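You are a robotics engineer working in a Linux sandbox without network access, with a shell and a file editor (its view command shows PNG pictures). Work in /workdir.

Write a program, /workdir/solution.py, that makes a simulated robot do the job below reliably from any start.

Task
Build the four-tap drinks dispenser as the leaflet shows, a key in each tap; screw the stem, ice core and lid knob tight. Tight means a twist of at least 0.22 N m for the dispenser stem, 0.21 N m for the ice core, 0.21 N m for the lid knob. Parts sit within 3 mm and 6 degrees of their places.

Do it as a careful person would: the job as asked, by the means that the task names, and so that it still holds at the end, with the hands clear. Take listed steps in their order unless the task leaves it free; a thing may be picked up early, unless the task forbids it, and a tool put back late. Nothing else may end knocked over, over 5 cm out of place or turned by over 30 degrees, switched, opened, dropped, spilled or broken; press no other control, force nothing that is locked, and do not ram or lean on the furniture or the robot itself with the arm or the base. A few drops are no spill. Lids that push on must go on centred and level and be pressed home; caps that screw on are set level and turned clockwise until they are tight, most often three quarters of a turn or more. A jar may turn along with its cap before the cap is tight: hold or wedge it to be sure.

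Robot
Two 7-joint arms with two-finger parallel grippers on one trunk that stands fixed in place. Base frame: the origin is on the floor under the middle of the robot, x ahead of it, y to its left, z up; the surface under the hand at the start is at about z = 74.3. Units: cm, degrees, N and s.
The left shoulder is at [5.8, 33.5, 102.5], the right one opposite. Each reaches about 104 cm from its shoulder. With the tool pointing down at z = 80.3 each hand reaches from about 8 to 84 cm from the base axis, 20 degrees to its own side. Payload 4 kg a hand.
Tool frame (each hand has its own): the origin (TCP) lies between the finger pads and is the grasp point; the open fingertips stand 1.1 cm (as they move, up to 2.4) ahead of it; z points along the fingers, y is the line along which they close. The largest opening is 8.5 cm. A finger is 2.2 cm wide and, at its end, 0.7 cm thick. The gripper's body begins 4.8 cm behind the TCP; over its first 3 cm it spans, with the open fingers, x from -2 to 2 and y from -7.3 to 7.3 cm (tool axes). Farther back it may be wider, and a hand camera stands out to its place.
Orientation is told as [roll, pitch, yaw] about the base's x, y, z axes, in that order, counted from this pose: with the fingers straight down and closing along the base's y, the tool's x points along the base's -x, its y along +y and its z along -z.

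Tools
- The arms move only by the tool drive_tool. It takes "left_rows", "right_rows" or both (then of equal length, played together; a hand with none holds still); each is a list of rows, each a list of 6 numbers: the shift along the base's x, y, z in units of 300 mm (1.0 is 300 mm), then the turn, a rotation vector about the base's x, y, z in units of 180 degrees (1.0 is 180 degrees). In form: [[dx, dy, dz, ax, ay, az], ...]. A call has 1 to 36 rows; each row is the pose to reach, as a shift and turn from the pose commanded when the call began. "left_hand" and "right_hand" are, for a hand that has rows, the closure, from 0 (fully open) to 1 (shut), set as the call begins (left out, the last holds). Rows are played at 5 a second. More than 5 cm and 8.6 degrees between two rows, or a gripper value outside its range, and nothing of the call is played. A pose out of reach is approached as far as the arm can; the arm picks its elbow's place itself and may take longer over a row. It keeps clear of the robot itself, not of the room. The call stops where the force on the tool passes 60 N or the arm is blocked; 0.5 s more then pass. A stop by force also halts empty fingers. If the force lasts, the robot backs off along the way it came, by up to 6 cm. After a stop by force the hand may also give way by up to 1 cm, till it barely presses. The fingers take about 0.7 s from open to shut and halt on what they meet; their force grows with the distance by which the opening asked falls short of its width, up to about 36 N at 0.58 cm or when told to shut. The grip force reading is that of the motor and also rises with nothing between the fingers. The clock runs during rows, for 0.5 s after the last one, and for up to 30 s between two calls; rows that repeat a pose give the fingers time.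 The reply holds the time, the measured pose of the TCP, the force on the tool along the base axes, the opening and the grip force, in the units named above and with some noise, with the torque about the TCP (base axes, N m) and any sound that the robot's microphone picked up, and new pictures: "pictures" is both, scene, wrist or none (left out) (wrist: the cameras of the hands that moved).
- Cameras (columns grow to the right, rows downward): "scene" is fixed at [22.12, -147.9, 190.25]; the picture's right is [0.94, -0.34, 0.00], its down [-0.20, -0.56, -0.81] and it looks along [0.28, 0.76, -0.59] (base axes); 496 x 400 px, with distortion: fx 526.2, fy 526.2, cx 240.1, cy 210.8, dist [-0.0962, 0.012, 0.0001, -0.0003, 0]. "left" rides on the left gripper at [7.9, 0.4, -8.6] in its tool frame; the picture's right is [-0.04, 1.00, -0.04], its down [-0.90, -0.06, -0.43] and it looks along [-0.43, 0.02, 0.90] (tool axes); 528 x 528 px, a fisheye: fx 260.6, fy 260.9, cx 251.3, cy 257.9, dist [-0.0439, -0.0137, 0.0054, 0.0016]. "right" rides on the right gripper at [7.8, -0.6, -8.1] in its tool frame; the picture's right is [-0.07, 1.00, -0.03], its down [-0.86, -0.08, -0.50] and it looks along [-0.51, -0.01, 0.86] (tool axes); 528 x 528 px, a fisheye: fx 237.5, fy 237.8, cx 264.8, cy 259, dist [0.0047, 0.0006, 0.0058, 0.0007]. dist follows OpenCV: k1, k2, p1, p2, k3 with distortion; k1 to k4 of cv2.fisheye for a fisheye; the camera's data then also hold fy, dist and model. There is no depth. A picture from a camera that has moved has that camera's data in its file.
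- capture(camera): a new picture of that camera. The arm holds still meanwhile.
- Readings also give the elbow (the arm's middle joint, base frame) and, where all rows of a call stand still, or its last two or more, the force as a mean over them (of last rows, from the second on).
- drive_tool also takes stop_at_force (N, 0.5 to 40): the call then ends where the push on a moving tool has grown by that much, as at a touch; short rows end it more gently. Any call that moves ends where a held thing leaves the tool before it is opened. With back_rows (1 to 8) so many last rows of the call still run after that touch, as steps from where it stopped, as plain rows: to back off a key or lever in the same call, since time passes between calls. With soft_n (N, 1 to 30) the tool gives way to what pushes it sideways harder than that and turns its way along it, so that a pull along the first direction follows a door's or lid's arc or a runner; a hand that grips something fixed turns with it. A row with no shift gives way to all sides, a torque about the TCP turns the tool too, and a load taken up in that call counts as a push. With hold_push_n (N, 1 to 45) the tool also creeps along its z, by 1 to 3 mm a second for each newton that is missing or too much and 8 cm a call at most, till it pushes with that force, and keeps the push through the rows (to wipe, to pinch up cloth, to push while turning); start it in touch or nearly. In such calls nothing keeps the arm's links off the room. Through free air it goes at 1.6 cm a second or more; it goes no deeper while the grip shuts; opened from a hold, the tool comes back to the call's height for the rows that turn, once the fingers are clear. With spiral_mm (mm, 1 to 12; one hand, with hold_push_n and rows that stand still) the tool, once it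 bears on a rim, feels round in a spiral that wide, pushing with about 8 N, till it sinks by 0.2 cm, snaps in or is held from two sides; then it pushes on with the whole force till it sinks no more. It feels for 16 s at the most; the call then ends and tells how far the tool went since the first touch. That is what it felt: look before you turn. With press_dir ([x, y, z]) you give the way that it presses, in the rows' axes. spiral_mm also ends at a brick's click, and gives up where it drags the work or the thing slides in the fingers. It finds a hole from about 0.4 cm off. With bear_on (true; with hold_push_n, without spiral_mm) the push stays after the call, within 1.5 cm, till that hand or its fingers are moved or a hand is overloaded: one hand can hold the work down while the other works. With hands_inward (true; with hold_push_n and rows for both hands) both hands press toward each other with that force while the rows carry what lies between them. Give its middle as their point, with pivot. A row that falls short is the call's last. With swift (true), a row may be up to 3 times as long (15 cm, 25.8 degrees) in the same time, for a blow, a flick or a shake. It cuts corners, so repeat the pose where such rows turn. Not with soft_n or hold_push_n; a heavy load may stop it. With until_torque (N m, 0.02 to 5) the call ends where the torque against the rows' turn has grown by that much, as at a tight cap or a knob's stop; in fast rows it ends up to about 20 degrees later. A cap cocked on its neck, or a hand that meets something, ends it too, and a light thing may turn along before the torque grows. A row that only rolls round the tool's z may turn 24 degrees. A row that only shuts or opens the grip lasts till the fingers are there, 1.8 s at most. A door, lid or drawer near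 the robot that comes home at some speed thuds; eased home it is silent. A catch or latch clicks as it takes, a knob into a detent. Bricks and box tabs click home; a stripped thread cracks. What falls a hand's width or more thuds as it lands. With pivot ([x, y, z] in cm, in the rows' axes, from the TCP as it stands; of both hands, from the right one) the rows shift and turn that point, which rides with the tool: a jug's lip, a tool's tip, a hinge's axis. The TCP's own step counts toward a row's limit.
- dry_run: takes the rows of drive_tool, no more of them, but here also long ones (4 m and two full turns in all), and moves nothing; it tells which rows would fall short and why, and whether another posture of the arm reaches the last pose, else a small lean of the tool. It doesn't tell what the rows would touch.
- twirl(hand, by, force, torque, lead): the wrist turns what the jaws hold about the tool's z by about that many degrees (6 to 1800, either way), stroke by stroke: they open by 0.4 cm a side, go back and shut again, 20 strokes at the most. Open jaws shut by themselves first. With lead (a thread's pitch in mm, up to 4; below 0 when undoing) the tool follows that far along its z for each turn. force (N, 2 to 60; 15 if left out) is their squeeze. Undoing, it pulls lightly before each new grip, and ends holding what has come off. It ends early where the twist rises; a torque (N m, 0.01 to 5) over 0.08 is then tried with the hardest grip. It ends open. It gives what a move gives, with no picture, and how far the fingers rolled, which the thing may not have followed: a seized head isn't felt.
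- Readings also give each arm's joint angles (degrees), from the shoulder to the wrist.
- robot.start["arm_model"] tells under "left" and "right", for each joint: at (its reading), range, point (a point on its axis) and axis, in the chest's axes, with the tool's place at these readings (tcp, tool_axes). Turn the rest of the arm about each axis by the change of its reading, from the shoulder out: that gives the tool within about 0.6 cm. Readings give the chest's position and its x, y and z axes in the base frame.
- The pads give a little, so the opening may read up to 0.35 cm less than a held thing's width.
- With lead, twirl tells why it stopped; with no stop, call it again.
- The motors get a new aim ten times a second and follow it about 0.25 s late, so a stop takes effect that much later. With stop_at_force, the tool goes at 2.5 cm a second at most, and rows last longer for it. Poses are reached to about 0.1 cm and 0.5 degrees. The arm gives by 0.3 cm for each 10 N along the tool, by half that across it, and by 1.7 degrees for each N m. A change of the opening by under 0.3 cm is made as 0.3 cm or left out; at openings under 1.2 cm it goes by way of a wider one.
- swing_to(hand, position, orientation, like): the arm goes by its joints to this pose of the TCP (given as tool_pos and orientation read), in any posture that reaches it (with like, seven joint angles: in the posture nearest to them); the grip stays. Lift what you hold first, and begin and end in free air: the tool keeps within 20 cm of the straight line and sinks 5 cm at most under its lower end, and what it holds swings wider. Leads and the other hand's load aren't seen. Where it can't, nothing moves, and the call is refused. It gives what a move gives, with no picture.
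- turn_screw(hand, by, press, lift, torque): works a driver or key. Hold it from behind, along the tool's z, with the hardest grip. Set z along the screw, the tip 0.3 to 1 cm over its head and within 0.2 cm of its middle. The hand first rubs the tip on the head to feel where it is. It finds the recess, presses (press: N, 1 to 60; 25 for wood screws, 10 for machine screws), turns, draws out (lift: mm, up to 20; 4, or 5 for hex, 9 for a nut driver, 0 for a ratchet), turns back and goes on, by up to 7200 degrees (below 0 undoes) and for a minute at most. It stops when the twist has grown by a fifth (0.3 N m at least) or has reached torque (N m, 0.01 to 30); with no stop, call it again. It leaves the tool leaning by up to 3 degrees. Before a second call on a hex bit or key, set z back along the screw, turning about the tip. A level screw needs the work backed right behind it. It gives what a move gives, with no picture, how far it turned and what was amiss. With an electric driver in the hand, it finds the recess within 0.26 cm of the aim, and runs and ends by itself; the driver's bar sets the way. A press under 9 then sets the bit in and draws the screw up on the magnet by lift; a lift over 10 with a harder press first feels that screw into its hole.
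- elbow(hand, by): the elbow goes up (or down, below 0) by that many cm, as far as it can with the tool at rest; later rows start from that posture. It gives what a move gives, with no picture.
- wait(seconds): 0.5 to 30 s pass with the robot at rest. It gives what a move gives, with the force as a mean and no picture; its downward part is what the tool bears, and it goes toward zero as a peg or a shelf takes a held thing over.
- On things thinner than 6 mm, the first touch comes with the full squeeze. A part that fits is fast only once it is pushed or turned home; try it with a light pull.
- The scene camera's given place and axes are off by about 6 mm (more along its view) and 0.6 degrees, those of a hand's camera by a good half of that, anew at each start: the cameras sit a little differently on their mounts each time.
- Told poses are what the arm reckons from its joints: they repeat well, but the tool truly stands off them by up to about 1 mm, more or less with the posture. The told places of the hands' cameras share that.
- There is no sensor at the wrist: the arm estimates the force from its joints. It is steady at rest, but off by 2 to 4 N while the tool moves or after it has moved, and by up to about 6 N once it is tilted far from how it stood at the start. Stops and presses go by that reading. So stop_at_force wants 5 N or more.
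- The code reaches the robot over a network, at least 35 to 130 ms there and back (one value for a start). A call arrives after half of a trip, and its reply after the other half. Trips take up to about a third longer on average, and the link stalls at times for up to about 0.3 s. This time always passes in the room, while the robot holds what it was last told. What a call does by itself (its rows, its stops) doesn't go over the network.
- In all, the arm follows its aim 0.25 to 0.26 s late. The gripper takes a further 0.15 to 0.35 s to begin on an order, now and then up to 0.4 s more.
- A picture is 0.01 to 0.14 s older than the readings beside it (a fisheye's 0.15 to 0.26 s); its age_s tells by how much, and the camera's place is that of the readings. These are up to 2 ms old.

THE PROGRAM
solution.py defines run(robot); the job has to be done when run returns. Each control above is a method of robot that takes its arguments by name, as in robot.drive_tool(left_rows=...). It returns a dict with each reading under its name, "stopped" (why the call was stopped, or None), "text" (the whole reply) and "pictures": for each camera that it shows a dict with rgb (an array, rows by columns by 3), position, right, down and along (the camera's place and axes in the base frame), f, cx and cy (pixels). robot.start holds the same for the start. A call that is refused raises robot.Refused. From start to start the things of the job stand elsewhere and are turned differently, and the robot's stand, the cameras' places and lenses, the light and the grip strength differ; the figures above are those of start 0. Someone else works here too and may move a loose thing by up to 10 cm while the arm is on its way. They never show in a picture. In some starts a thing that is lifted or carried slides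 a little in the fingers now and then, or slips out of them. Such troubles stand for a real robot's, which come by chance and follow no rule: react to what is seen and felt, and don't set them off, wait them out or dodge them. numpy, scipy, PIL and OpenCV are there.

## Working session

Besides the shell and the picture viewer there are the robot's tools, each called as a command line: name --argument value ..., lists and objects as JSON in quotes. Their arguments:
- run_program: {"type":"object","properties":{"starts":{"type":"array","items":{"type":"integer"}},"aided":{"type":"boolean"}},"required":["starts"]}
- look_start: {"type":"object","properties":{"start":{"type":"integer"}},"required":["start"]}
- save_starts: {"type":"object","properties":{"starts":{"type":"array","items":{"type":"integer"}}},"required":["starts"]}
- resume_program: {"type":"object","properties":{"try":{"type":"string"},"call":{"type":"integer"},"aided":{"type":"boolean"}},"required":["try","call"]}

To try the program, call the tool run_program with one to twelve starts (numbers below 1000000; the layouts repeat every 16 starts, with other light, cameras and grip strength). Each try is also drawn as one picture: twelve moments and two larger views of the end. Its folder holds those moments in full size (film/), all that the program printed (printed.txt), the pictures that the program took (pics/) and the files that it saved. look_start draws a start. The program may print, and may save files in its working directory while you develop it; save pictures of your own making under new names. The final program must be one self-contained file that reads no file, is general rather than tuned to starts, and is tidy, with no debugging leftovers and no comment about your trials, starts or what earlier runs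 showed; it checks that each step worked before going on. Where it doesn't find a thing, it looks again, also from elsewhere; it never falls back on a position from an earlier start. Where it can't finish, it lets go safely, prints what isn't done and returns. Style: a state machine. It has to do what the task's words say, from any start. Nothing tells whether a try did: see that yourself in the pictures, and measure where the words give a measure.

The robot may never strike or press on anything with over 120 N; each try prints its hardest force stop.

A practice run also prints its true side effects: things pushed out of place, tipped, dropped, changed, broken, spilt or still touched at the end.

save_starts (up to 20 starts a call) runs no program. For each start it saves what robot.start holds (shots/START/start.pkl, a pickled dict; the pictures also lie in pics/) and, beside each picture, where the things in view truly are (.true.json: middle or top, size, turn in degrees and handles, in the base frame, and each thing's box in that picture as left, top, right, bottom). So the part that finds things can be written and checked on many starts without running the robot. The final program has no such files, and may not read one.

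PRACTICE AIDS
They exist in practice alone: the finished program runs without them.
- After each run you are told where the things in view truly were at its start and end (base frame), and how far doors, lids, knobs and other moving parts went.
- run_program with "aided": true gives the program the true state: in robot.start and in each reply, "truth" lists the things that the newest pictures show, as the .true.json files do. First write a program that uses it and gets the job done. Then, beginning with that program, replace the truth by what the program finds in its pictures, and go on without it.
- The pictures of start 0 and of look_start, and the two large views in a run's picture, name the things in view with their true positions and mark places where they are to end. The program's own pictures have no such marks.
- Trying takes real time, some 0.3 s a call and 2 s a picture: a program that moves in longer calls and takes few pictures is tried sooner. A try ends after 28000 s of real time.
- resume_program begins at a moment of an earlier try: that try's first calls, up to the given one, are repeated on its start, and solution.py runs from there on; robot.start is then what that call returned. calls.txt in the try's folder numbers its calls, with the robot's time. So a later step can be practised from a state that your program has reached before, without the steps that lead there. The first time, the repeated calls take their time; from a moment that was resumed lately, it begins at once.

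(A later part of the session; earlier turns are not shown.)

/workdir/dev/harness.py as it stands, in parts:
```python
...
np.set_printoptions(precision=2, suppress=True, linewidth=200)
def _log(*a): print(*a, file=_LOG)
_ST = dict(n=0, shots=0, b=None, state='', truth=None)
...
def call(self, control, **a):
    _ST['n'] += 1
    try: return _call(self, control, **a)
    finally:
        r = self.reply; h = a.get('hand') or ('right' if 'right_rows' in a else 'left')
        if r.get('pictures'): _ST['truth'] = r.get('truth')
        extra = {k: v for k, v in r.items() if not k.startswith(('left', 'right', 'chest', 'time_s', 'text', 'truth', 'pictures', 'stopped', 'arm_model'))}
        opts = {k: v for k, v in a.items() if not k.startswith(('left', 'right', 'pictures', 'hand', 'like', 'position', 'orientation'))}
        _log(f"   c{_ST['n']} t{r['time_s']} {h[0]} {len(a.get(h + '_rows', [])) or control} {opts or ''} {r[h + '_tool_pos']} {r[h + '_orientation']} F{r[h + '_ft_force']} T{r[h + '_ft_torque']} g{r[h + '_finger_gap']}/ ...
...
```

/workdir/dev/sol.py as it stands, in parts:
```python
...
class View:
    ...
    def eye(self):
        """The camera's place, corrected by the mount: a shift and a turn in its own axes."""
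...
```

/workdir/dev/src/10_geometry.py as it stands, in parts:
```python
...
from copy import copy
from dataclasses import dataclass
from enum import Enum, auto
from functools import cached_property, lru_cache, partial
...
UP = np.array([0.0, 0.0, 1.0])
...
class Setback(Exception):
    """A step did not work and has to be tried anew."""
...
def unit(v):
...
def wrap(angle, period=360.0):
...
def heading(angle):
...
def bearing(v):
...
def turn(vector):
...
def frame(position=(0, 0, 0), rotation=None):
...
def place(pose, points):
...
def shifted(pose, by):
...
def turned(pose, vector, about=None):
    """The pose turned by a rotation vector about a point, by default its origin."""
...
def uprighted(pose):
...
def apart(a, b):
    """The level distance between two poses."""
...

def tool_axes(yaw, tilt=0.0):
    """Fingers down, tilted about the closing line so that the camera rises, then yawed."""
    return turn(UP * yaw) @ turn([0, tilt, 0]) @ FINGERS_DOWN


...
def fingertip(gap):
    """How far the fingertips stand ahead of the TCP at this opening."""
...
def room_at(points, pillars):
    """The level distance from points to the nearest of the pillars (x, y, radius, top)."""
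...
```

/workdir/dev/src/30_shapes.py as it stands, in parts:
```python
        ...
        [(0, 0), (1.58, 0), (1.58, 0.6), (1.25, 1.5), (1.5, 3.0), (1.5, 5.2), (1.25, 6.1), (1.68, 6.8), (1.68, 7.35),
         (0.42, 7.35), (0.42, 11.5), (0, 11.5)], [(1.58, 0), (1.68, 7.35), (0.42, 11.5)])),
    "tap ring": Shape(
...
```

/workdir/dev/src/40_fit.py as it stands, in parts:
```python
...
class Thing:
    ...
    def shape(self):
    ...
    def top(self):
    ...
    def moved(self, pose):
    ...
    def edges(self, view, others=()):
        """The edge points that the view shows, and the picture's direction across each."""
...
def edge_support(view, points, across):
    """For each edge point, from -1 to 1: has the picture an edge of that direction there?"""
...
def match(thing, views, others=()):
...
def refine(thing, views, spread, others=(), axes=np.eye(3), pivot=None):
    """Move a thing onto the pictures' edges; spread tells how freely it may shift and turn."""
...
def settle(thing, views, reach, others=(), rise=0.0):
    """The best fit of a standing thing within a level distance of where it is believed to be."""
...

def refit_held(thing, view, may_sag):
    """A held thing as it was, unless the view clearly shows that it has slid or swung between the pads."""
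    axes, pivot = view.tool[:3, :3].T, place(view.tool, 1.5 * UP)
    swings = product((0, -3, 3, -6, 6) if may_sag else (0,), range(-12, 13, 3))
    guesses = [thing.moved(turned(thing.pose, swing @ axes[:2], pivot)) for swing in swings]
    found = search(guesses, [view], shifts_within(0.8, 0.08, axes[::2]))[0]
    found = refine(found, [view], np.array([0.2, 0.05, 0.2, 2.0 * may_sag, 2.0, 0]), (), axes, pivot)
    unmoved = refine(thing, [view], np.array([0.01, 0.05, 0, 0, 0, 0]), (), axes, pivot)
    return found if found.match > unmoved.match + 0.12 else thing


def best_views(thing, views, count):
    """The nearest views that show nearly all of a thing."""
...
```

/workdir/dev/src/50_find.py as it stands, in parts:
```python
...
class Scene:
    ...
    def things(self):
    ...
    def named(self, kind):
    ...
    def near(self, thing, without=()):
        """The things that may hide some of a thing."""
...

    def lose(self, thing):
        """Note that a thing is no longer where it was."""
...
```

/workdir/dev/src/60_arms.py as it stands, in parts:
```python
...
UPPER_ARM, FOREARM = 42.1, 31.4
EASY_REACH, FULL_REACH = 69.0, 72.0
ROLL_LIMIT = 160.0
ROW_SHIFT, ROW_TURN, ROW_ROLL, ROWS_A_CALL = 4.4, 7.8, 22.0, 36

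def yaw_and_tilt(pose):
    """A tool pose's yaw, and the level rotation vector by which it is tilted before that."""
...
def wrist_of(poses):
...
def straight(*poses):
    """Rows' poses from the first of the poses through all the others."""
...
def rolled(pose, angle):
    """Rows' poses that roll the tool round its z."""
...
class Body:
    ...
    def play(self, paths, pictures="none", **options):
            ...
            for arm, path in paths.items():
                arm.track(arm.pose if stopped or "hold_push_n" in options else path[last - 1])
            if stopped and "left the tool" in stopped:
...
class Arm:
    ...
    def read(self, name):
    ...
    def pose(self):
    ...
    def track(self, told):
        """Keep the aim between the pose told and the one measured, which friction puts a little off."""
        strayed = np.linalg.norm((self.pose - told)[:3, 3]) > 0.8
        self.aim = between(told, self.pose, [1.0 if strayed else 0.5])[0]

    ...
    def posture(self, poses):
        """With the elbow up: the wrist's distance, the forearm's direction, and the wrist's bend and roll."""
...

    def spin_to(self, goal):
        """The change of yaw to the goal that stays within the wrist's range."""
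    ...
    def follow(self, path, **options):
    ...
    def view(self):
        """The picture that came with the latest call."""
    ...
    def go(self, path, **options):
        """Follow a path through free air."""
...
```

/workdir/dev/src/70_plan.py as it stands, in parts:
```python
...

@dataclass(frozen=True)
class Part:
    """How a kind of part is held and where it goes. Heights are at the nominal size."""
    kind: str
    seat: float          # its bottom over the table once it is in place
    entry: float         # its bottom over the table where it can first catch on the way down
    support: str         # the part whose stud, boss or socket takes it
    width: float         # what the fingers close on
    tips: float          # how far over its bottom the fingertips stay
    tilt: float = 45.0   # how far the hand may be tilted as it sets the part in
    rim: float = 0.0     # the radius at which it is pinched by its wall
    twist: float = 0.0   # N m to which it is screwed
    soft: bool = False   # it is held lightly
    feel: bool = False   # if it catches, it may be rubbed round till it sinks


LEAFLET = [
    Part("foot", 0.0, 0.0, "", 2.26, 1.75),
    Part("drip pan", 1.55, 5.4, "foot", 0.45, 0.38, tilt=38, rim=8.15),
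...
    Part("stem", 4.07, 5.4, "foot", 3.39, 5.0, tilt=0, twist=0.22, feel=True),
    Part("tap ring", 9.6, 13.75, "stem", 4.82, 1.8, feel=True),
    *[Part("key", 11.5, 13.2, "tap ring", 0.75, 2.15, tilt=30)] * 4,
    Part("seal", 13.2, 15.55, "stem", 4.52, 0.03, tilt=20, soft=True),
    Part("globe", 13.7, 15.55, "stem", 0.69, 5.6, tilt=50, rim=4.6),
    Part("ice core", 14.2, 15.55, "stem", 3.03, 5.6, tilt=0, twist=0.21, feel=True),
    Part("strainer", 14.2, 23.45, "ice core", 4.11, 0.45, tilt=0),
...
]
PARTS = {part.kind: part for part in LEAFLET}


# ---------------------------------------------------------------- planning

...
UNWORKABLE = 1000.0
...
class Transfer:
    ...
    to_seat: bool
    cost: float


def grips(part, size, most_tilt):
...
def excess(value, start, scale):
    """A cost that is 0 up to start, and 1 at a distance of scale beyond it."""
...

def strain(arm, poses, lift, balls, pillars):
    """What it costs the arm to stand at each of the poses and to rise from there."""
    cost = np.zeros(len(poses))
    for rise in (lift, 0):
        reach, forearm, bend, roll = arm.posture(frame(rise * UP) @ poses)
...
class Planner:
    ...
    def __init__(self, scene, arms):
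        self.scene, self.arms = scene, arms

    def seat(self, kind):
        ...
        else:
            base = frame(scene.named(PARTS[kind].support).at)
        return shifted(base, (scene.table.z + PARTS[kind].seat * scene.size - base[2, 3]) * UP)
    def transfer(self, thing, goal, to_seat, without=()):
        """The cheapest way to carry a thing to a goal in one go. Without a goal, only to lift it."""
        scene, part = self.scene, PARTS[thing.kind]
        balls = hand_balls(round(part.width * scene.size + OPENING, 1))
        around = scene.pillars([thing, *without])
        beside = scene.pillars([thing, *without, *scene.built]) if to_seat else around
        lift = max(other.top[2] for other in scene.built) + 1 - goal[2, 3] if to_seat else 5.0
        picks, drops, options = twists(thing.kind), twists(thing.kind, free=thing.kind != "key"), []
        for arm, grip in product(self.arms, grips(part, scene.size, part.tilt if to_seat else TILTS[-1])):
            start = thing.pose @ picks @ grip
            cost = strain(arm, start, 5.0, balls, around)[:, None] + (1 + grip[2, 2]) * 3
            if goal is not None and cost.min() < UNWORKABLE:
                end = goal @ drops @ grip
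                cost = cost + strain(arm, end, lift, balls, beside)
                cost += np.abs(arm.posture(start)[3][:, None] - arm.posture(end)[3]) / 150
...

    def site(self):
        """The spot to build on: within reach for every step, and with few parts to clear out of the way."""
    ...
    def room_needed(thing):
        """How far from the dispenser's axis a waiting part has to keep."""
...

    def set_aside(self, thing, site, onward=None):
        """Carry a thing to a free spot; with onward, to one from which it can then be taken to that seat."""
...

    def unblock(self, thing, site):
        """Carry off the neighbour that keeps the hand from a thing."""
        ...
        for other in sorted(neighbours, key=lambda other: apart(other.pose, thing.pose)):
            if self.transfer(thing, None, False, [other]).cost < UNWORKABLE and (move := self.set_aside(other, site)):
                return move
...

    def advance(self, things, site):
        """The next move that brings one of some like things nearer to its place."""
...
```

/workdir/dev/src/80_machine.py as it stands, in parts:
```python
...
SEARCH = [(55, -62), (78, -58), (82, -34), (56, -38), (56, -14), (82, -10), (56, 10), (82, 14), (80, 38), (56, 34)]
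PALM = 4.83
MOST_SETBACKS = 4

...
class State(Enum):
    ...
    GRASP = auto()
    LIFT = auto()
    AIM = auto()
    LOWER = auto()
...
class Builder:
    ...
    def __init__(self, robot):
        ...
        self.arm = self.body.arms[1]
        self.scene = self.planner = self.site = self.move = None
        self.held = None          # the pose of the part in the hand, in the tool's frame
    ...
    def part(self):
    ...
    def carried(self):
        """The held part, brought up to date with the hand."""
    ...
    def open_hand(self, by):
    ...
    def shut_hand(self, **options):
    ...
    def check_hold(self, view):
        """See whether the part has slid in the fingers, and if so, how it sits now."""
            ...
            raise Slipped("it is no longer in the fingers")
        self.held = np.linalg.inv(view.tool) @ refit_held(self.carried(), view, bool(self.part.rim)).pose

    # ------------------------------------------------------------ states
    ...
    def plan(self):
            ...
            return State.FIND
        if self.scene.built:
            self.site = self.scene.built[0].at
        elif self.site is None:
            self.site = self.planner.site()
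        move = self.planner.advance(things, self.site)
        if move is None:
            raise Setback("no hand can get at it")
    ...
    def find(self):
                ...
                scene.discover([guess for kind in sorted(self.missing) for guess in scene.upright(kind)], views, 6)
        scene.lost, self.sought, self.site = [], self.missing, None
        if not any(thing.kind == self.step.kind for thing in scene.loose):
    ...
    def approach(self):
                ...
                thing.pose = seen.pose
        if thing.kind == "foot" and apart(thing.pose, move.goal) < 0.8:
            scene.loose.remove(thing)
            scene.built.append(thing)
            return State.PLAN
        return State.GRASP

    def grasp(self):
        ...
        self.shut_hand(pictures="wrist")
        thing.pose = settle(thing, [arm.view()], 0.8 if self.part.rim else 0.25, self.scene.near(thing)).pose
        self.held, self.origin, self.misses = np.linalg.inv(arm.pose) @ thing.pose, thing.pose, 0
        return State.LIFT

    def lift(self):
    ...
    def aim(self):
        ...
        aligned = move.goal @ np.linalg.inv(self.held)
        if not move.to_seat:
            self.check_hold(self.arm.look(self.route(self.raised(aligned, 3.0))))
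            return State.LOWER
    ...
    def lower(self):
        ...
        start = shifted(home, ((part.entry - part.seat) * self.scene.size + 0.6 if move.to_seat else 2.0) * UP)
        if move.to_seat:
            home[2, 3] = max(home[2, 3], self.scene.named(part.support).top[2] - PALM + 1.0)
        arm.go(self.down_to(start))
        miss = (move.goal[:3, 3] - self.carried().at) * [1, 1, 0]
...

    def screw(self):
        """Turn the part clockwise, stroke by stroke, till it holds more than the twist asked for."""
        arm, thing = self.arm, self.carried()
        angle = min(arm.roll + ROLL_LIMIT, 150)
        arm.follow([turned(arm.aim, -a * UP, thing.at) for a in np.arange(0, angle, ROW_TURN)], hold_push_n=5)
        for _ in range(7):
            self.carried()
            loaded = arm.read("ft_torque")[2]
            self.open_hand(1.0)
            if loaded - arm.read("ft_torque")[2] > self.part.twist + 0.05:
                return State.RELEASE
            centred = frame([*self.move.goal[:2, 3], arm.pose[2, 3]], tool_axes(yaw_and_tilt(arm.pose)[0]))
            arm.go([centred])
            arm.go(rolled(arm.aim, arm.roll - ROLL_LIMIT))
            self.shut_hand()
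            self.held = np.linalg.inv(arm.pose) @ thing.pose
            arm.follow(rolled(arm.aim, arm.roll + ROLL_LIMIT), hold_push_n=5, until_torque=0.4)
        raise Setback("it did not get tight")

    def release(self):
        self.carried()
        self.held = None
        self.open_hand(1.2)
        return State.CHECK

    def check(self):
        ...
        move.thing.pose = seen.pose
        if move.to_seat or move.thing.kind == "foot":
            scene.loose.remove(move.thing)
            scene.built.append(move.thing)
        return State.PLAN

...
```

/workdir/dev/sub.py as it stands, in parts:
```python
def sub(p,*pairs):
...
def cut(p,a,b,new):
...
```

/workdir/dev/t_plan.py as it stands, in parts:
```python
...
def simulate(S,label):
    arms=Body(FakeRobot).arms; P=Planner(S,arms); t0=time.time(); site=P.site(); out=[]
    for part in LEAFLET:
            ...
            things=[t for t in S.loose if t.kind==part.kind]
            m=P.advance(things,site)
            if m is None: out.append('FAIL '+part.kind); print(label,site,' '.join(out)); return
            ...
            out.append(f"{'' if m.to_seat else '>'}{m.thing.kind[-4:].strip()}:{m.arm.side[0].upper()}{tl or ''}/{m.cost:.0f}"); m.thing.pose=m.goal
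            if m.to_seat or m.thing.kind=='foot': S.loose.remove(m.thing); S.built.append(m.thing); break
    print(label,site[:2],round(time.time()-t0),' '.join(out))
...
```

```bash
cd /workdir/dev && python - <<'EOF'
from sub import *
sub('30_shapes.py',("(0.42, 7.35), (0.42, 11.5), (0, 11.5)], [(1.58, 0), (1.68, 7.35), (0.42, 11.5)]","(0.42, 7.35), (0.42, 11.6), (0, 11.6)], [(1.58, 0), (1.68, 7.35), (0.42, 11.6)]"))
cut('40_fit.py','def refit_held(','def best_views(','''def refit_held(thing, view, pivot, play):
    """A held thing as it was, unless the view shows that it has slid or swung about the pivot.

    The play tells how far it can do so, along and about: the pads, the closing line, the vertical.
    """
    closing, play = view.tool[:3, 1], np.array(play, float)
    axes = np.array([unit(np.cross(closing, UP)), closing, UP])
    shares = np.array(list(product(*[np.linspace(-1, 1, 25) if free else [0] for free in play])))
    slides, swings = (shares * play)[:, :3] @ axes, (shares * play)[:, 3:] @ axes
    points, across = thing.edges(view)
    tried = pivot + slides[:, None] + (points - pivot) @ turn(-swings)
    best = np.argmax(edge_support(view, tried, across).mean(1) - 0.06 * np.linalg.norm(shares, axis=1))
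    found = thing.moved(shifted(turned(thing.pose, swings[best], pivot), slides[best]))
    found = refine(found, [view], play / 10, (), axes, pivot + slides[best])
    return found if found.match > match(thing, [view]) + 0.07 else thing


''')
sub('60_arms.py',
('arm.track(arm.pose if stopped or "hold_push_n" in options else path[last - 1])','arm.track(arm.pose if stopped else path[last - 1])'),
('[:3, 3]) > 0.8\n','[:3, 3]) > 0.15\n'),
('''    def spin_to(self, goal):''','''    def burden(self, poses, weight):
        """The torque in N m that the shoulder bears with a weight in the hand."""
        wrist = wrist_of(poses)
        joints = (wrist - FOREARM * self.posture(poses)[1], wrist, poses[..., :3, 3])
        levers = [np.linalg.norm((joint - self.shoulder)[..., :2], axis=-1) / 100 for joint in joints]
        return 19.4 * levers[0] + 19.5 * levers[1] + (10.8 + weight) * levers[2]

    def spin_to(self, goal):'''),
("ROLL_LIMIT = 160.0\n","EASY_BURDEN, FULL_BURDEN = 33.0, 36.2\nROLL_LIMIT = 150.0\n"))
cut('70_plan.py','@dataclass(frozen=True)','PARTS = ','''@dataclass(frozen=True)
class Part:
    """How a kind of part is held and where it goes, at the nominal size."""
    kind: str
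    seat: float          # its bottom over the table once it is in place
    entry: float         # its bottom over the table where it can first catch on the way down
    support: str         # the part whose stud, boss or socket takes it
    width: float         # what the fingers close on
    tips: float          # how far over its bottom the fingertips stay
    tilt: float = 45.0   # how far the hand may be tilted as it sets the part in
    rim: float = 0.0     # the radius at which it is pinched by its wall
    twist: float = 0.0   # N m to which it is screwed
    weight: float = 3.0  # N
    runs: float = 0.0    # how far it runs down by itself, where the hand cannot follow
    soft: bool = False   # it is held lightly
    feel: bool = False   # if it catches, it may be rubbed round till it sinks
    play: tuple = (0, 0, 0.9, 0, 15, 0)


LEAFLET = [
    Part("foot", 0.0, 1.0, "", 2.26, 1.75, weight=14.8),
    Part("drip pan", 1.55, 5.4, "foot", 0.45, 0.38, tilt=38, rim=8.15, play=(0, 0, 0, 8, 8, 8)),
    Part("drip grid", 1.85, 5.4, "foot", 3.6, 1.3, feel=True),
    Part("stem", 4.07, 5.4, "foot", 3.39, 5.7, tilt=0, twist=0.22, feel=True),
    Part("tap ring", 9.6, 13.85, "stem", 4.82, 1.8, feel=True),
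    *[Part("key", 11.5, 13.2, "tap ring", 0.75, 2.15, tilt=30)] * 4,
    Part("seal", 13.2, 15.65, "stem", 4.52, 0.03, tilt=20, soft=True),
    Part("globe", 13.7, 15.65, "stem", 0.69, 5.6, tilt=50, rim=4.6, play=(0, 0, 0.9, 0, 8, 8)),
    Part("ice core", 14.2, 15.65, "stem", 3.03, 6.2, tilt=0, twist=0.21, feel=True),
    Part("strainer", 14.2, 23.45, "ice core", 4.11, 0.45, tilt=0, runs=5.3),
    Part("lid", 21.2, 26.1, "ice core", 2.64, 2.55, feel=True),
    Part("knob", 24.9, 26.1, "ice core", 3.0, 1.0, tilt=0, twist=0.21, feel=True),
]
''')
sub('70_plan.py',
("    cost: float\n","    cost: float\n    drawn: bool = False  # it is slid along the table\n"),
("def strain(arm, poses, lift, balls, pillars):","def strain(arm, poses, lift, weight, balls, pillars):"),
("    cost = np.zeros(len(poses))\n","    burden = arm.burden(poses, weight)\n    cost = excess(burden, EASY_BURDEN, 1.5) + UNWORKABLE * (burden > FULL_BURDEN)\n"),
("        self.scene, self.arms = scene, arms\n","        self.scene, self.arms, self.site = scene, arms, None\n"),
("base = frame(scene.named(PARTS[kind].support).at)","base = frame(scene.named(PARTS[kind].support).at if scene.built else self.site)"),
('''Without a goal, only to lift it."""''','''Without a goal, only to take hold of it."""'''),
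('''        around = scene.pillars([thing, *without])
        beside = scene.pillars([thing, *without, *scene.built]) if to_seat else around
        lift = max(other.top[2] for other in scene.built) + 1 - goal[2, 3] if to_seat else 5.0
''','''        beside = scene.pillars([thing, *without, *scene.built * to_seat])
        around = beside if to_seat and apart(thing.pose, goal) < 1 else scene.pillars([thing, *without])
        lift = max([5.0] + [other.top[2] + 1 - goal[2, 3] for other in scene.built * to_seat])
        weight = 0 if goal is None else part.weight * scene.size ** 3
'''),
("strain(arm, start, 5.0, balls, around)","strain(arm, start, 5.0, weight, balls, around)"),
("strain(arm, end, lift, balls, beside)","strain(arm, end, lift, weight, balls, beside)"),
("    def site(self):","    def best_site(self):"),
("def set_aside(self, thing, site, onward=None):","def set_aside(self, thing, onward=None):"),
("        scene, part = self.scene, PARTS[thing.kind]\n        spots","        scene, site, part = self.scene, self.site, PARTS[thing.kind]\n        spots"),
("def unblock(self, thing, site):","def unblock(self, thing):"),
("self.set_aside(other, site)","self.set_aside(other)"))
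cut('70_plan.py','    def advance(self, things, site):',None,'''    def draw_nearer(self, thing):
        """Slide a thing toward the shoulder that cannot lift it from so far, or first clear its way."""
        move, radius = self.transfer(thing, None, False), thing.shape.radius * thing.size + 0.8
        if move.cost >= UNWORKABLE:
            return None
        inward, pillars = bearing(move.arm.shoulder - thing.at), self.scene.pillars([thing])
        way = max((thing.at + np.outer([2, 4, 6], heading(inward + angle)) for angle in (0, -25, 25, -50, 50)),
                  key=lambda points: min(room_at(points, pillars).min(), radius))
        if room_at(way, pillars).min() >= radius:
            return replace(move, goal=frame(way[-1], thing.pose[:3, :3]), drawn=True)
        others = [other for other in self.scene.loose if other is not thing and other.kind != "key"]
        return self.set_aside(min(others, key=lambda other: room_at(way, other.pillars()).min()))

    def advance(self, things):
        """The next move that brings one of some like things nearer to its seat."""
        scene, kind = self.scene, things[0].kind
        if scene.built or self.site is None:
            self.site = scene.built[0].at if scene.built else self.best_site()
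        for thing in sorted(scene.loose, key=lambda thing: -thing.top[2]):
            in_the_way = room_at(self.site, thing.pillars()) < self.room_needed(thing) * thing.size
            if in_the_way and thing.kind not in (kind, "key") and (move := self.set_aside(thing) or self.unblock(thing)):
                return move
        seat = self.seat(kind)
        move = min((self.transfer(thing, seat, True) for thing in things), key=lambda move: move.cost)
        if move.cost < UNWORKABLE:
            return move
        if kind == "key":
            return self.unblock(move.thing)
        detour = self.draw_nearer(move.thing) if kind == "foot" else self.set_aside(move.thing, seat)
        return detour or self.unblock(move.thing)


''')
sub('10_geometry.py',("import dataclass\n","import dataclass, replace\n"),
('''def tool_axes(''','''def pivot_between(a, b):
    """Where the vertical axis stands about which one pose has turned into another."""
    change = b @ np.linalg.inv(a)
    rotation = uprighted(change)[:2, :2]
    return np.linalg.solve(np.eye(2) - rotation, b[:2, 3] - rotation @ a[:2, 3])


def tool_axes('''))
sub('80_machine.py',
('''        self.scene = self.planner = self.site = self.move = None''','''        self.scene = self.planner = self.move = None'''),
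('''        if self.scene.built:
            self.site = self.scene.built[0].at
        elif self.site is None:
            self.site = self.planner.site()
        move = self.planner.advance(things, self.site)
''','''        move = self.planner.advance(things)
'''),
("scene.lost, self.sought, self.site = [], self.missing, None","scene.lost, self.sought, self.planner.site = [], self.missing, None"),
('''        self.held = np.linalg.inv(view.tool) @ refit_held(self.carried(), view, bool(self.part.rim)).pose
''','''        pinch = place(view.tool, (fingertip(self.width) - 0.7) * UP)
        self.held = np.linalg.inv(view.tool) @ refit_held(self.carried(), view, pinch, self.part.play).pose
'''),
('''        if thing.kind == "foot" and apart(thing.pose, move.goal) < 0.8:
            scene.loose.remove(thing)
            scene.built.append(thing)
            return State.PLAN
''','''        if thing.kind == "foot" and apart(thing.pose, move.goal) < 0.8:
            scene.build(thing)
            return State.PLAN
'''),
('''        thing.pose = settle(thing, [arm.view()], 0.8 if self.part.rim else 0.25, self.scene.near(thing)).pose
        self.held, self.origin, self.misses = np.linalg.inv(arm.pose) @ thing.pose, thing.pose, 0
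        return State.LIFT
''','''        view, closing = arm.view(), pose[:3, 1]
        self.origin, self.misses = thing.pose, 0
        thing.pose = shifted(thing.pose, closing * (closing @ (arm.pose - pose)[:3, 3]))
        if not self.part.rim:
            spread = np.array([0.1, 0.1, 0, 0.3, 0.3, 3 if thing.shape.folds else 0])
            thing.pose = refine(thing, [view], spread, self.scene.near(thing), pivot=thing.at).pose
        self.held = np.linalg.inv(arm.pose) @ thing.pose
        self.check_hold(view)
        return State.DRAW if self.move.drawn else State.LIFT

    def draw(self):
        """Slide the part along the table."""
        self.arm.go(straight(self.arm.aim, shifted(self.arm.aim, (self.move.goal - self.origin)[:3, 3])))
        return State.RELEASE
'''),
("    LIFT = auto()\n","    DRAW = auto()\n    LIFT = auto()\n"),
("        if not move.to_seat:\n            self.check_hold","        if not (move.to_seat and scene.built):\n            self.check_hold"),
('''        if move.to_seat:
            home[2, 3] = max(home[2, 3], self.scene.named(part.support).top[2] - PALM + 1.0)
''','''        home[2, 3] += part.runs * self.scene.size * move.to_seat
'''),
("PALM = 4.83\n","MOST_STROKES = 8\n"),
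('''        if move.to_seat or move.thing.kind == "foot":
            scene.loose.remove(move.thing)
            scene.built.append(move.thing)
''','''        if move.to_seat:
            scene.build(move.thing)
'''))
cut('80_machine.py','    def screw(self):','    def release(self):','''    def screw(self):
        """Turn the part clockwise, stroke by stroke, till it holds more than the twist asked for."""
        arm, start, axis = self.arm, self.arm.pose, self.move.goal[:2, 3]
        self.held = None
        angles = np.arange(0, np.clip(arm.roll + ROLL_LIMIT, 40, 150), ROW_TURN)
        arm.follow([turned(arm.aim, -angle * UP, np.r_[axis, 0]) for angle in angles], hold_push_n=5)
        for _ in range(MOST_STROKES):
            if abs(wrap(yaw_and_tilt(arm.pose)[0] - yaw_and_tilt(start)[0])) > 70:
                axis = pivot_between(start, arm.pose)
            loaded = arm.read("ft_torque")[2]
            self.open_hand(1.4)
            if loaded - arm.read("ft_torque")[2] > self.part.twist + 0.05:
                return State.CHECK
            centred = frame([*axis, arm.pose[2, 3]], tool_axes(yaw_and_tilt(arm.pose)[0]))
            back = rolled(centred, arm.roll - ROLL_LIMIT)
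            for path in (back[:1], back, back[-1:]):
                arm.go(path)
            self.shut_hand()
            start = arm.pose
            if arm.follow(rolled(arm.aim, 270), hold_push_n=5, until_torque=0.3):
                arm.follow(straight(arm.aim, rolled(arm.aim, 12)[-1]))
        raise Setback("it did not get tight")

''')
sub('50_find.py',('''    def lose(self, thing):''','''    def build(self, thing):
        self.loose.remove(thing)
        self.built.append(thing)

    def lose(self, thing):'''))
s=open('/workdir/dev/harness.py').read()
s=s.replace("def _log(*a): print(*a, file=_LOG)","""import builtins
def _log(*a): builtins.print(*a, file=_LOG)
def print(t):
    _log('PRINT', t)
    if t.startswith(('Not done', 'The disp')): builtins.print(t[:40])""")
s=s.replace("'stopped', 'arm_model'","'stopped', 'stops so', 'arm_model'")
open('/workdir/dev/harness.py','w').write(s)
EOF
./build.sh dev; sed -i "s/P.advance(things,site)/P.advance(things); site=P.site/; s/site=P.site(); //; s/ or m.thing.kind=='foot': S.loose/: S.loose/" t_plan.py; python t_plan.py 019_start{0,1,2,3,4} 014_start12 | grep start
```

```text
019_start0 [ 57. -62.] 0 foot:R45/3 pan:R10/0 grid:R30/1 stem:R/0 ring:R45/6 key:R10/3 key:R/1 key:R/2 key:R/1 seal:R10/3 >lobe:L30/1 lobe:R30/1 core:R/0 iner:R/0 lid:R20/0 knob:R/1
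019_start1 [ 61. -13.] 0 foot:R45/1 pan:L20/0 grid:R10/0 stem:R/4 ring:L20/1 key:R10/2 key:R/2 key:R10/2 key:R30/4 seal:R10/3 lobe:L30/1 core:R/0 iner:R/0 lid:R20/0 knob:R/1
019_start2 [ 65. -27.] 0 foot:R20/1 pan:R30/1 grid:R/0 stem:R/0 ring:R30/1 key:R/4 key:R/1 key:R/2 key:R20/3 seal:R10/3 lobe:L38/1 core:R/0 iner:R/0 lid:R20/0 knob:R/1
019_start3 [ 65. -23.] 0 foot:R30/1 pan:L38/1 grid:R10/0 stem:R/3 ring:R30/1 key:R20/3 key:R/1 key:R10/2 key:R/1 seal:R10/3 lobe:L38/1 core:R/0 iner:R/0 lid:R20/0 knob:R/1
019_start4 [ 54. -62.] 0 foot:R45/5 pan:R38/2 grid:R30/1 stem:R/1 ring:R10/0 key:R/2 key:R10/2 key:R/2 key:R/2 seal:R10/3 >lobe:L38/1 lobe:R30/1 core:R/0 iner:R/0 lid:R20/0 knob:R/0
014_start12 [ 58. -53.] 0 >iner:R/0 foot:R45/3 pan:R30/1 grid:R10/0 stem:R/3 ring:R38/1 key:R/2 key:R10/2 key:R10/2 key:R/2 seal:R10/3 >lobe:L38/1 lobe:R30/1 core:R/0 iner:R/0 lid:R20/0 knob:R/0
```

run_program --starts '[0,1,2,3,4,5]' --aided true

```text
start 0: the program ran to its end; ended at 401 s after 142 calls; force stops 0; side effects: none; picture: runs/021_start0/film.png
truly, at the start (base frame, cm): dispenser foot middle [71.3, -7.8, 77.0], turned -114.0 degrees; drip pan middle [75.3, -27.5, 75.1], turned -90.0 degrees; drip grid middle [73.2, 10.8, 75.4], turned -111.0 degrees; tap ring middle [68.2, 26.7, 76.1], turned -47.0 degrees; tap key middle [55.8, -26.0, 76.5], turned -32.0 degrees; tap key middle [56.0, -30.2, 76.5], turned -13.0 degrees; tap key middle [56.1, -34.5, 76.5], turned -8.0 degrees; tap key middle [56.2, -38.8, 76.5], turned -117.0 degrees; rubber seal middle [58.3, -7.2, 75.7], turned 108.0 degrees; glass globe middle [85.3, 32.3, 78.3], turned -62.0 degrees; strainer ring middle [67.7, -49.6, 75.1], turned -69.0 degrees; dispenser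 lid middle [80.6, -48.7, 76.2], turned -85.0 degrees; dispenser stem middle [55.2, 10.4, 80.1], turned -95.0 degrees; ice core middle [62.8, -38.5, 80.3], turned -95.0 degrees; lid knob middle [61.7, -29.6, 75.8], turned -93.0 degrees; key block middle [56.0, -32.4, 75.2], turned -88.0 degrees
truly, at the end (base frame, cm): dispenser foot middle [57.1, -62.0, 77.0], turned -167.0 degrees; drip pan middle [57.2, -62.1, 76.6], turned -125.0 degrees; drip grid middle [57.2, -62.1, 77.2], turned -154.0 degrees; tap ring middle [57.1, -62.0, 85.7], turned -116.0 degrees; tap key middle [55.8, -26.0, 76.5], turned -32.0 degrees; tap key middle [56.0, -30.2, 76.5], turned -13.0 degrees; tap key middle [56.1, -34.5, 76.5], turned -8.0 degrees; tap key middle [58.2, -44.2, 75.1], turned 108.0 degrees; rubber seal middle [58.3, -7.2, 75.7], turned 108.0 degrees; glass globe middle [85.3, 32.3, 78.3], turned -62.0 degrees; strainer ring middle [67.7, -49.6, 75.1], turned -69.0 degrees; dispenser lid middle [80.6, -48.7, 76.2], turned -85.0 degrees; dispenser stem middle [57.1, -62.0, 84.2], turned -14.0 degrees; ice core middle [62.8, -38.5, 80.3], turned -95.0 degrees; lid knob middle [61.7, -29.6, 75.8], turned -93.0 degrees
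Not done: key, key, key, key, seal, glob

start 1: the program ran to its end; ended at 365 s after 134 calls; force stops 0; side effects: none; picture: runs/021_start1/film.png
truly, at the start (base frame, cm): dispenser foot middle [67.6, -15.4, 77.2], turned -114.0 degrees; drip pan middle [80.2, 8.4, 75.1], turned -107.0 degrees; drip grid middle [77.3, -29.6, 75.5], turned -92.0 degrees; tap ring middle [63.2, 21.5, 76.2], turned -39.0 degrees; tap key middle [55.8, -26.4, 76.6], turned -33.0 degrees; tap key middle [56.5, -30.8, 76.6], turned -75.0 degrees; tap key middle [57.3, -35.2, 76.6], turned -147.0 degrees; tap key middle [58.1, -39.6, 76.6], turned 35.0 degrees; rubber seal middle [53.6, -0.9, 75.7], turned -86.0 degrees; glass globe middle [88.5, 25.6, 78.6], turned -67.0 degrees; strainer ring middle [60.9, -54.1, 75.1], turned -74.0 degrees; dispenser lid middle [77.5, -51.6, 76.3], turned -92.0 degrees; dispenser stem middle [64.3, 4.9, 80.3], turned -93.0 degrees; ice core middle [67.2, -41.3, 80.5], turned -65.0 degrees; lid knob middle [63.6, -29.5, 75.9], turned -88.0 degrees; key block middle [56.9, -33.0, 75.2], turned -80.0 degrees
truly, at the end (base frame, cm): drip pan middle [61.1, -13.0, 76.7], turned -122.0 degrees; drip grid middle [61.1, -12.9, 77.4], turned -76.0 degrees; tap ring middle [61.0, -13.0, 86.2], turned -14.0 degrees; tap key middle [55.8, -26.4, 76.6], turned -33.0 degrees; tap key middle [56.6, -30.8, 76.6], turned -75.0 degrees; tap key middle [57.4, -35.2, 76.6], turned -147.0 degrees; tap key middle [50.3, -38.7, 75.1], turned -149.0 degrees; rubber seal middle [53.6, -0.9, 75.7], turned -86.0 degrees; glass globe middle [88.5, 25.6, 78.6], turned -67.0 degrees; strainer ring middle [60.9, -54.1, 75.1], turned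 -74.0 degrees; dispenser lid middle [77.5, -51.6, 76.3], turned -92.0 degrees; dispenser stem middle [61.0, -12.9, 84.6], turned 55.0 degrees; ice core middle [67.2, -41.3, 80.5], turned -65.0 degrees; lid knob middle [63.6, -29.5, 75.9], turned -88.0 degrees
Not done: key, key, key, key, seal, glob

start 2: the program ran to its end; ended at 718 s after 280 calls; force stops 0; side effects: none; picture: runs/021_start2/film.png
truly, at the start (base frame, cm): dispenser foot middle [70.6, -26.4, 76.7], turned -80.0 degrees; drip pan middle [83.8, -6.2, 74.8], turned -98.0 degrees; drip grid middle [70.2, -45.9, 75.1], turned -101.0 degrees; tap ring middle [72.3, 6.8, 75.8], turned -49.0 degrees; tap key middle [53.8, -40.1, 76.2], turned 64.0 degrees; tap key middle [53.0, -44.2, 76.2], turned 19.0 degrees; tap key middle [52.2, -48.3, 76.2], turned -17.0 degrees; tap key middle [51.4, -52.4, 76.2], turned -10.0 degrees; rubber seal middle [54.9, -15.7, 75.3], turned 103.0 degrees; glass globe middle [86.3, 10.3, 78.0], turned -87.0 degrees; strainer ring middle [57.9, -65.6, 74.8], turned -94.0 degrees; dispenser lid middle [72.0, -67.2, 75.8], turned -126.0 degrees; dispenser stem middle [68.1, -11.0, 79.7], turned -121.0 degrees; ice core middle [57.1, -48.7, 79.9], turned -76.0 degrees; lid knob middle [50.8, -32.0, 75.5], turned -114.0 degrees; seal rest middle [55.0, -15.9, 74.5], turned -84.0 degrees
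truly, at the end (base frame, cm): drip pan middle [65.1, -27.9, 76.3], turned -68.0 degrees; drip grid middle [65.2, -28.0, 76.9], turned -91.0 degrees; tap ring middle [65.1, -27.9, 85.2], turned -82.0 degrees; tap key middle [58.4, -28.9, 87.1], turned 167.0 degrees; tap key middle [66.1, -34.6, 87.1], turned 15.0 degrees; tap key middle [64.1, -21.3, 87.1], turned 14.0 degrees; tap key middle [71.8, -27.0, 87.1], turned -78.0 degrees; rubber seal middle [65.1, -28.0, 87.2], turned 83.0 degrees; glass globe middle [65.1, -27.9, 91.4], turned -104.0 degrees; strainer ring middle [57.9, -65.7, 74.8], turned -90.0 degrees; dispenser lid middle [72.0, -67.2, 75.8], turned -126.0 degrees; dispenser stem middle [65.1, -27.9, 83.7], turned -116.0 degrees; ice core middle [65.1, -27.9, 93.8], turned -86.0 degrees; lid knob middle [50.8, -32.0, 75.5], turned -114.0 degrees; key block middle [52.4, -46.3, 74.9], turned -102.0 degrees
Not done: strainer, lid, knob

start 3: the program ran to its end; ended at 360 s after 132 calls; force stops 0; side effects: none; picture: runs/021_start3/film.png
truly, at the start (base frame, cm): dispenser foot middle [72.2, -22.4, 76.4], turned -59.0 degrees; drip pan middle [85.5, -1.6, 74.5], turned -67.0 degrees; drip grid middle [76.8, -42.6, 74.9], turned -104.0 degrees; tap ring middle [66.3, 19.2, 75.5], turned -74.0 degrees; tap key middle [56.3, -37.2, 75.9], turned 65.0 degrees; tap key middle [55.7, -41.3, 75.9], turned -26.0 degrees; tap key middle [55.2, -45.5, 75.9], turned 173.0 degrees; tap key middle [54.6, -49.6, 75.9], turned 24.0 degrees; rubber seal middle [60.6, -3.7, 75.0], turned 52.0 degrees; glass globe middle [91.6, 18.7, 77.7], turned -140.0 degrees; strainer ring middle [57.8, -57.5, 74.5], turned -86.0 degrees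; dispenser lid middle [74.6, -61.4, 75.6], turned -102.0 degrees; dispenser stem middle [68.9, -4.8, 79.4], turned -139.0 degrees; ice core middle [63.9, -47.6, 79.6], turned -120.0 degrees; lid knob middle [63.2, -40.1, 75.3], turned -104.0 degrees; key block middle [55.4, -43.4, 74.6], turned -98.0 degrees
truly, at the end (base frame, cm): dispenser foot middle [64.9, -22.9, 76.4], turned -50.0 degrees; drip pan middle [65.0, -23.0, 76.0], turned -87.0 degrees; drip grid middle [65.0, -22.9, 76.6], turned -96.0 degrees; tap ring middle [65.0, -22.9, 84.9], turned -92.0 degrees; tap key middle [56.7, -36.3, 76.3], turned 71.0 degrees; tap key middle [55.7, -41.4, 75.9], turned -26.0 degrees; tap key middle [55.2, -45.6, 75.9], turned 173.0 degrees; tap key middle [54.6, -49.7, 75.9], turned 24.0 degrees; rubber seal middle [60.6, -3.7, 75.0], turned 52.0 degrees; glass globe middle [91.6, 18.7, 77.7], turned -140.0 degrees; strainer ring middle [57.8, -57.5, 74.5], turned -86.0 degrees; dispenser lid middle [74.6, -61.4, 75.6], turned -102.0 degrees; dispenser stem middle [64.9, -22.9, 83.4], turned -175.0 degrees; ice core middle [63.9, -47.6, 79.6], turned -120.0 degrees; lid knob middle [63.2, -40.1, 75.3], turned -104.0 degrees; key block middle [55.4, -43.5, 74.6], turned -98.0 degrees
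Not done: key, key, key, key, seal, glob

start 4: the program ran to its end; ended at 146 s after 49 calls; force stops 0; side effects: none; picture: runs/021_start4/film.png
truly, at the start (base frame, cm): dispenser foot middle [74.2, -16.2, 77.3], turned -76.0 degrees; drip pan middle [87.4, 4.6, 75.3], turned -88.0 degrees; drip grid middle [66.7, 21.2, 75.7], turned -94.0 degrees; tap ring middle [74.4, -32.5, 76.4], turned -57.0 degrees; tap key middle [53.9, -22.1, 76.8], turned 174.0 degrees; tap key middle [54.4, -26.5, 76.8], turned -87.0 degrees; tap key middle [54.9, -30.9, 76.8], turned 76.0 degrees; tap key middle [55.5, -35.3, 76.8], turned -109.0 degrees; rubber seal middle [55.8, -0.1, 75.8], turned 50.0 degrees; glass globe middle [90.6, 26.2, 78.7], turned -91.0 degrees; strainer ring middle [63.1, -48.1, 75.3], turned -85.0 degrees; dispenser lid middle [77.9, -47.6, 76.4], turned -72.0 degrees; dispenser stem middle [63.7, -0.4, 80.5], turned -100.0 degrees; ice core middle [63.4, -37.9, 80.7], turned -94.0 degrees; lid knob middle [61.1, -25.4, 76.1], turned -43.0 degrees; seal rest middle [55.8, -0.1, 75.1], turned -130.0 degrees
truly, at the end (base frame, cm): dispenser foot middle [74.2, -16.3, 77.3], turned -77.0 degrees; drip pan middle [87.4, 4.6, 75.3], turned -88.0 degrees; drip grid middle [66.7, 21.2, 75.7], turned -94.0 degrees; tap ring middle [74.4, -32.5, 76.4], turned -57.0 degrees; tap key middle [53.9, -22.1, 76.8], turned 174.0 degrees; tap key middle [54.4, -26.5, 76.8], turned -87.0 degrees; tap key middle [54.9, -30.9, 76.8], turned 76.0 degrees; tap key middle [55.5, -35.3, 76.8], turned -109.0 degrees; rubber seal middle [55.8, -0.1, 75.8], turned 50.0 degrees; glass globe middle [90.6, 26.2, 78.7], turned -91.0 degrees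; strainer ring middle [63.1, -48.1, 75.3], turned -85.0 degrees; dispenser lid middle [77.9, -47.6, 76.4], turned -72.0 degrees; dispenser stem middle [63.7, -0.4, 80.5], turned -100.0 degrees; ice core middle [63.4, -37.9, 80.7], turned -94.0 degrees; lid knob middle [61.1, -25.4, 76.1], turned -43.0 degrees
Not done: foot, drip pan, drip grid, ste

start 5: the program ran to its end; ended at 167 s after 61 calls; force stops 0; side effects: none; picture: runs/021_start5/film.png
truly, at the start (base frame, cm): dispenser foot middle [75.6, -14.2, 76.5], turned -90.0 degrees; drip pan middle [80.4, 3.4, 74.5], turned -102.0 degrees; drip grid middle [72.1, -35.5, 74.9], turned -71.0 degrees; tap ring middle [67.3, 15.4, 75.5], turned -67.0 degrees; tap key middle [50.9, -30.7, 75.9], turned -79.0 degrees; tap key middle [50.6, -35.0, 75.9], turned -1.0 degrees; tap key middle [50.3, -39.3, 75.9], turned -157.0 degrees; tap key middle [49.9, -43.6, 75.9], turned 95.0 degrees; rubber seal middle [62.2, -16.0, 75.1], turned -69.0 degrees; glass globe middle [91.3, 17.2, 77.8], turned -89.0 degrees; strainer ring middle [49.6, -55.0, 74.5], turned -142.0 degrees; dispenser lid middle [74.7, -53.9, 75.6], turned -84.0 degrees; dispenser stem middle [58.5, 4.8, 79.5], turned -122.0 degrees; ice core middle [58.4, -41.3, 79.7], turned -91.0 degrees; lid knob middle [58.0, -22.1, 75.2], turned -94.0 degrees; key block middle [50.4, -37.1, 74.6], turned -94.0 degrees
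truly, at the end (base frame, cm): dispenser foot middle [75.5, -14.2, 76.5], turned -90.0 degrees; drip pan middle [80.4, 3.4, 74.5], turned -102.0 degrees; drip grid middle [72.1, -35.5, 74.9], turned -71.0 degrees; tap ring middle [67.3, 15.4, 75.5], turned -67.0 degrees; tap key middle [50.9, -30.7, 75.9], turned -79.0 degrees; tap key middle [50.6, -35.0, 75.9], turned -1.0 degrees; tap key middle [50.3, -39.3, 75.9], turned -157.0 degrees; tap key middle [49.9, -43.6, 75.9], turned 95.0 degrees; rubber seal middle [62.2, -16.0, 75.1], turned -69.0 degrees; glass globe middle [91.3, 17.2, 77.8], turned -89.0 degrees; strainer ring middle [49.6, -55.0, 74.5], turned -142.0 degrees; dispenser lid middle [74.7, -53.9, 75.6], turned -84.0 degrees; dispenser stem middle [60.0, -29.5, 79.5], turned -153.0 degrees; ice core middle [58.4, -41.3, 79.7], turned -91.0 degrees; lid knob middle [58.0, -22.1, 75.2], turned -94.0 degrees; key block middle [50.4, -37.1, 74.6], turned -94.0 degrees
Not done: foot, drip pan, drip grid, ste
```

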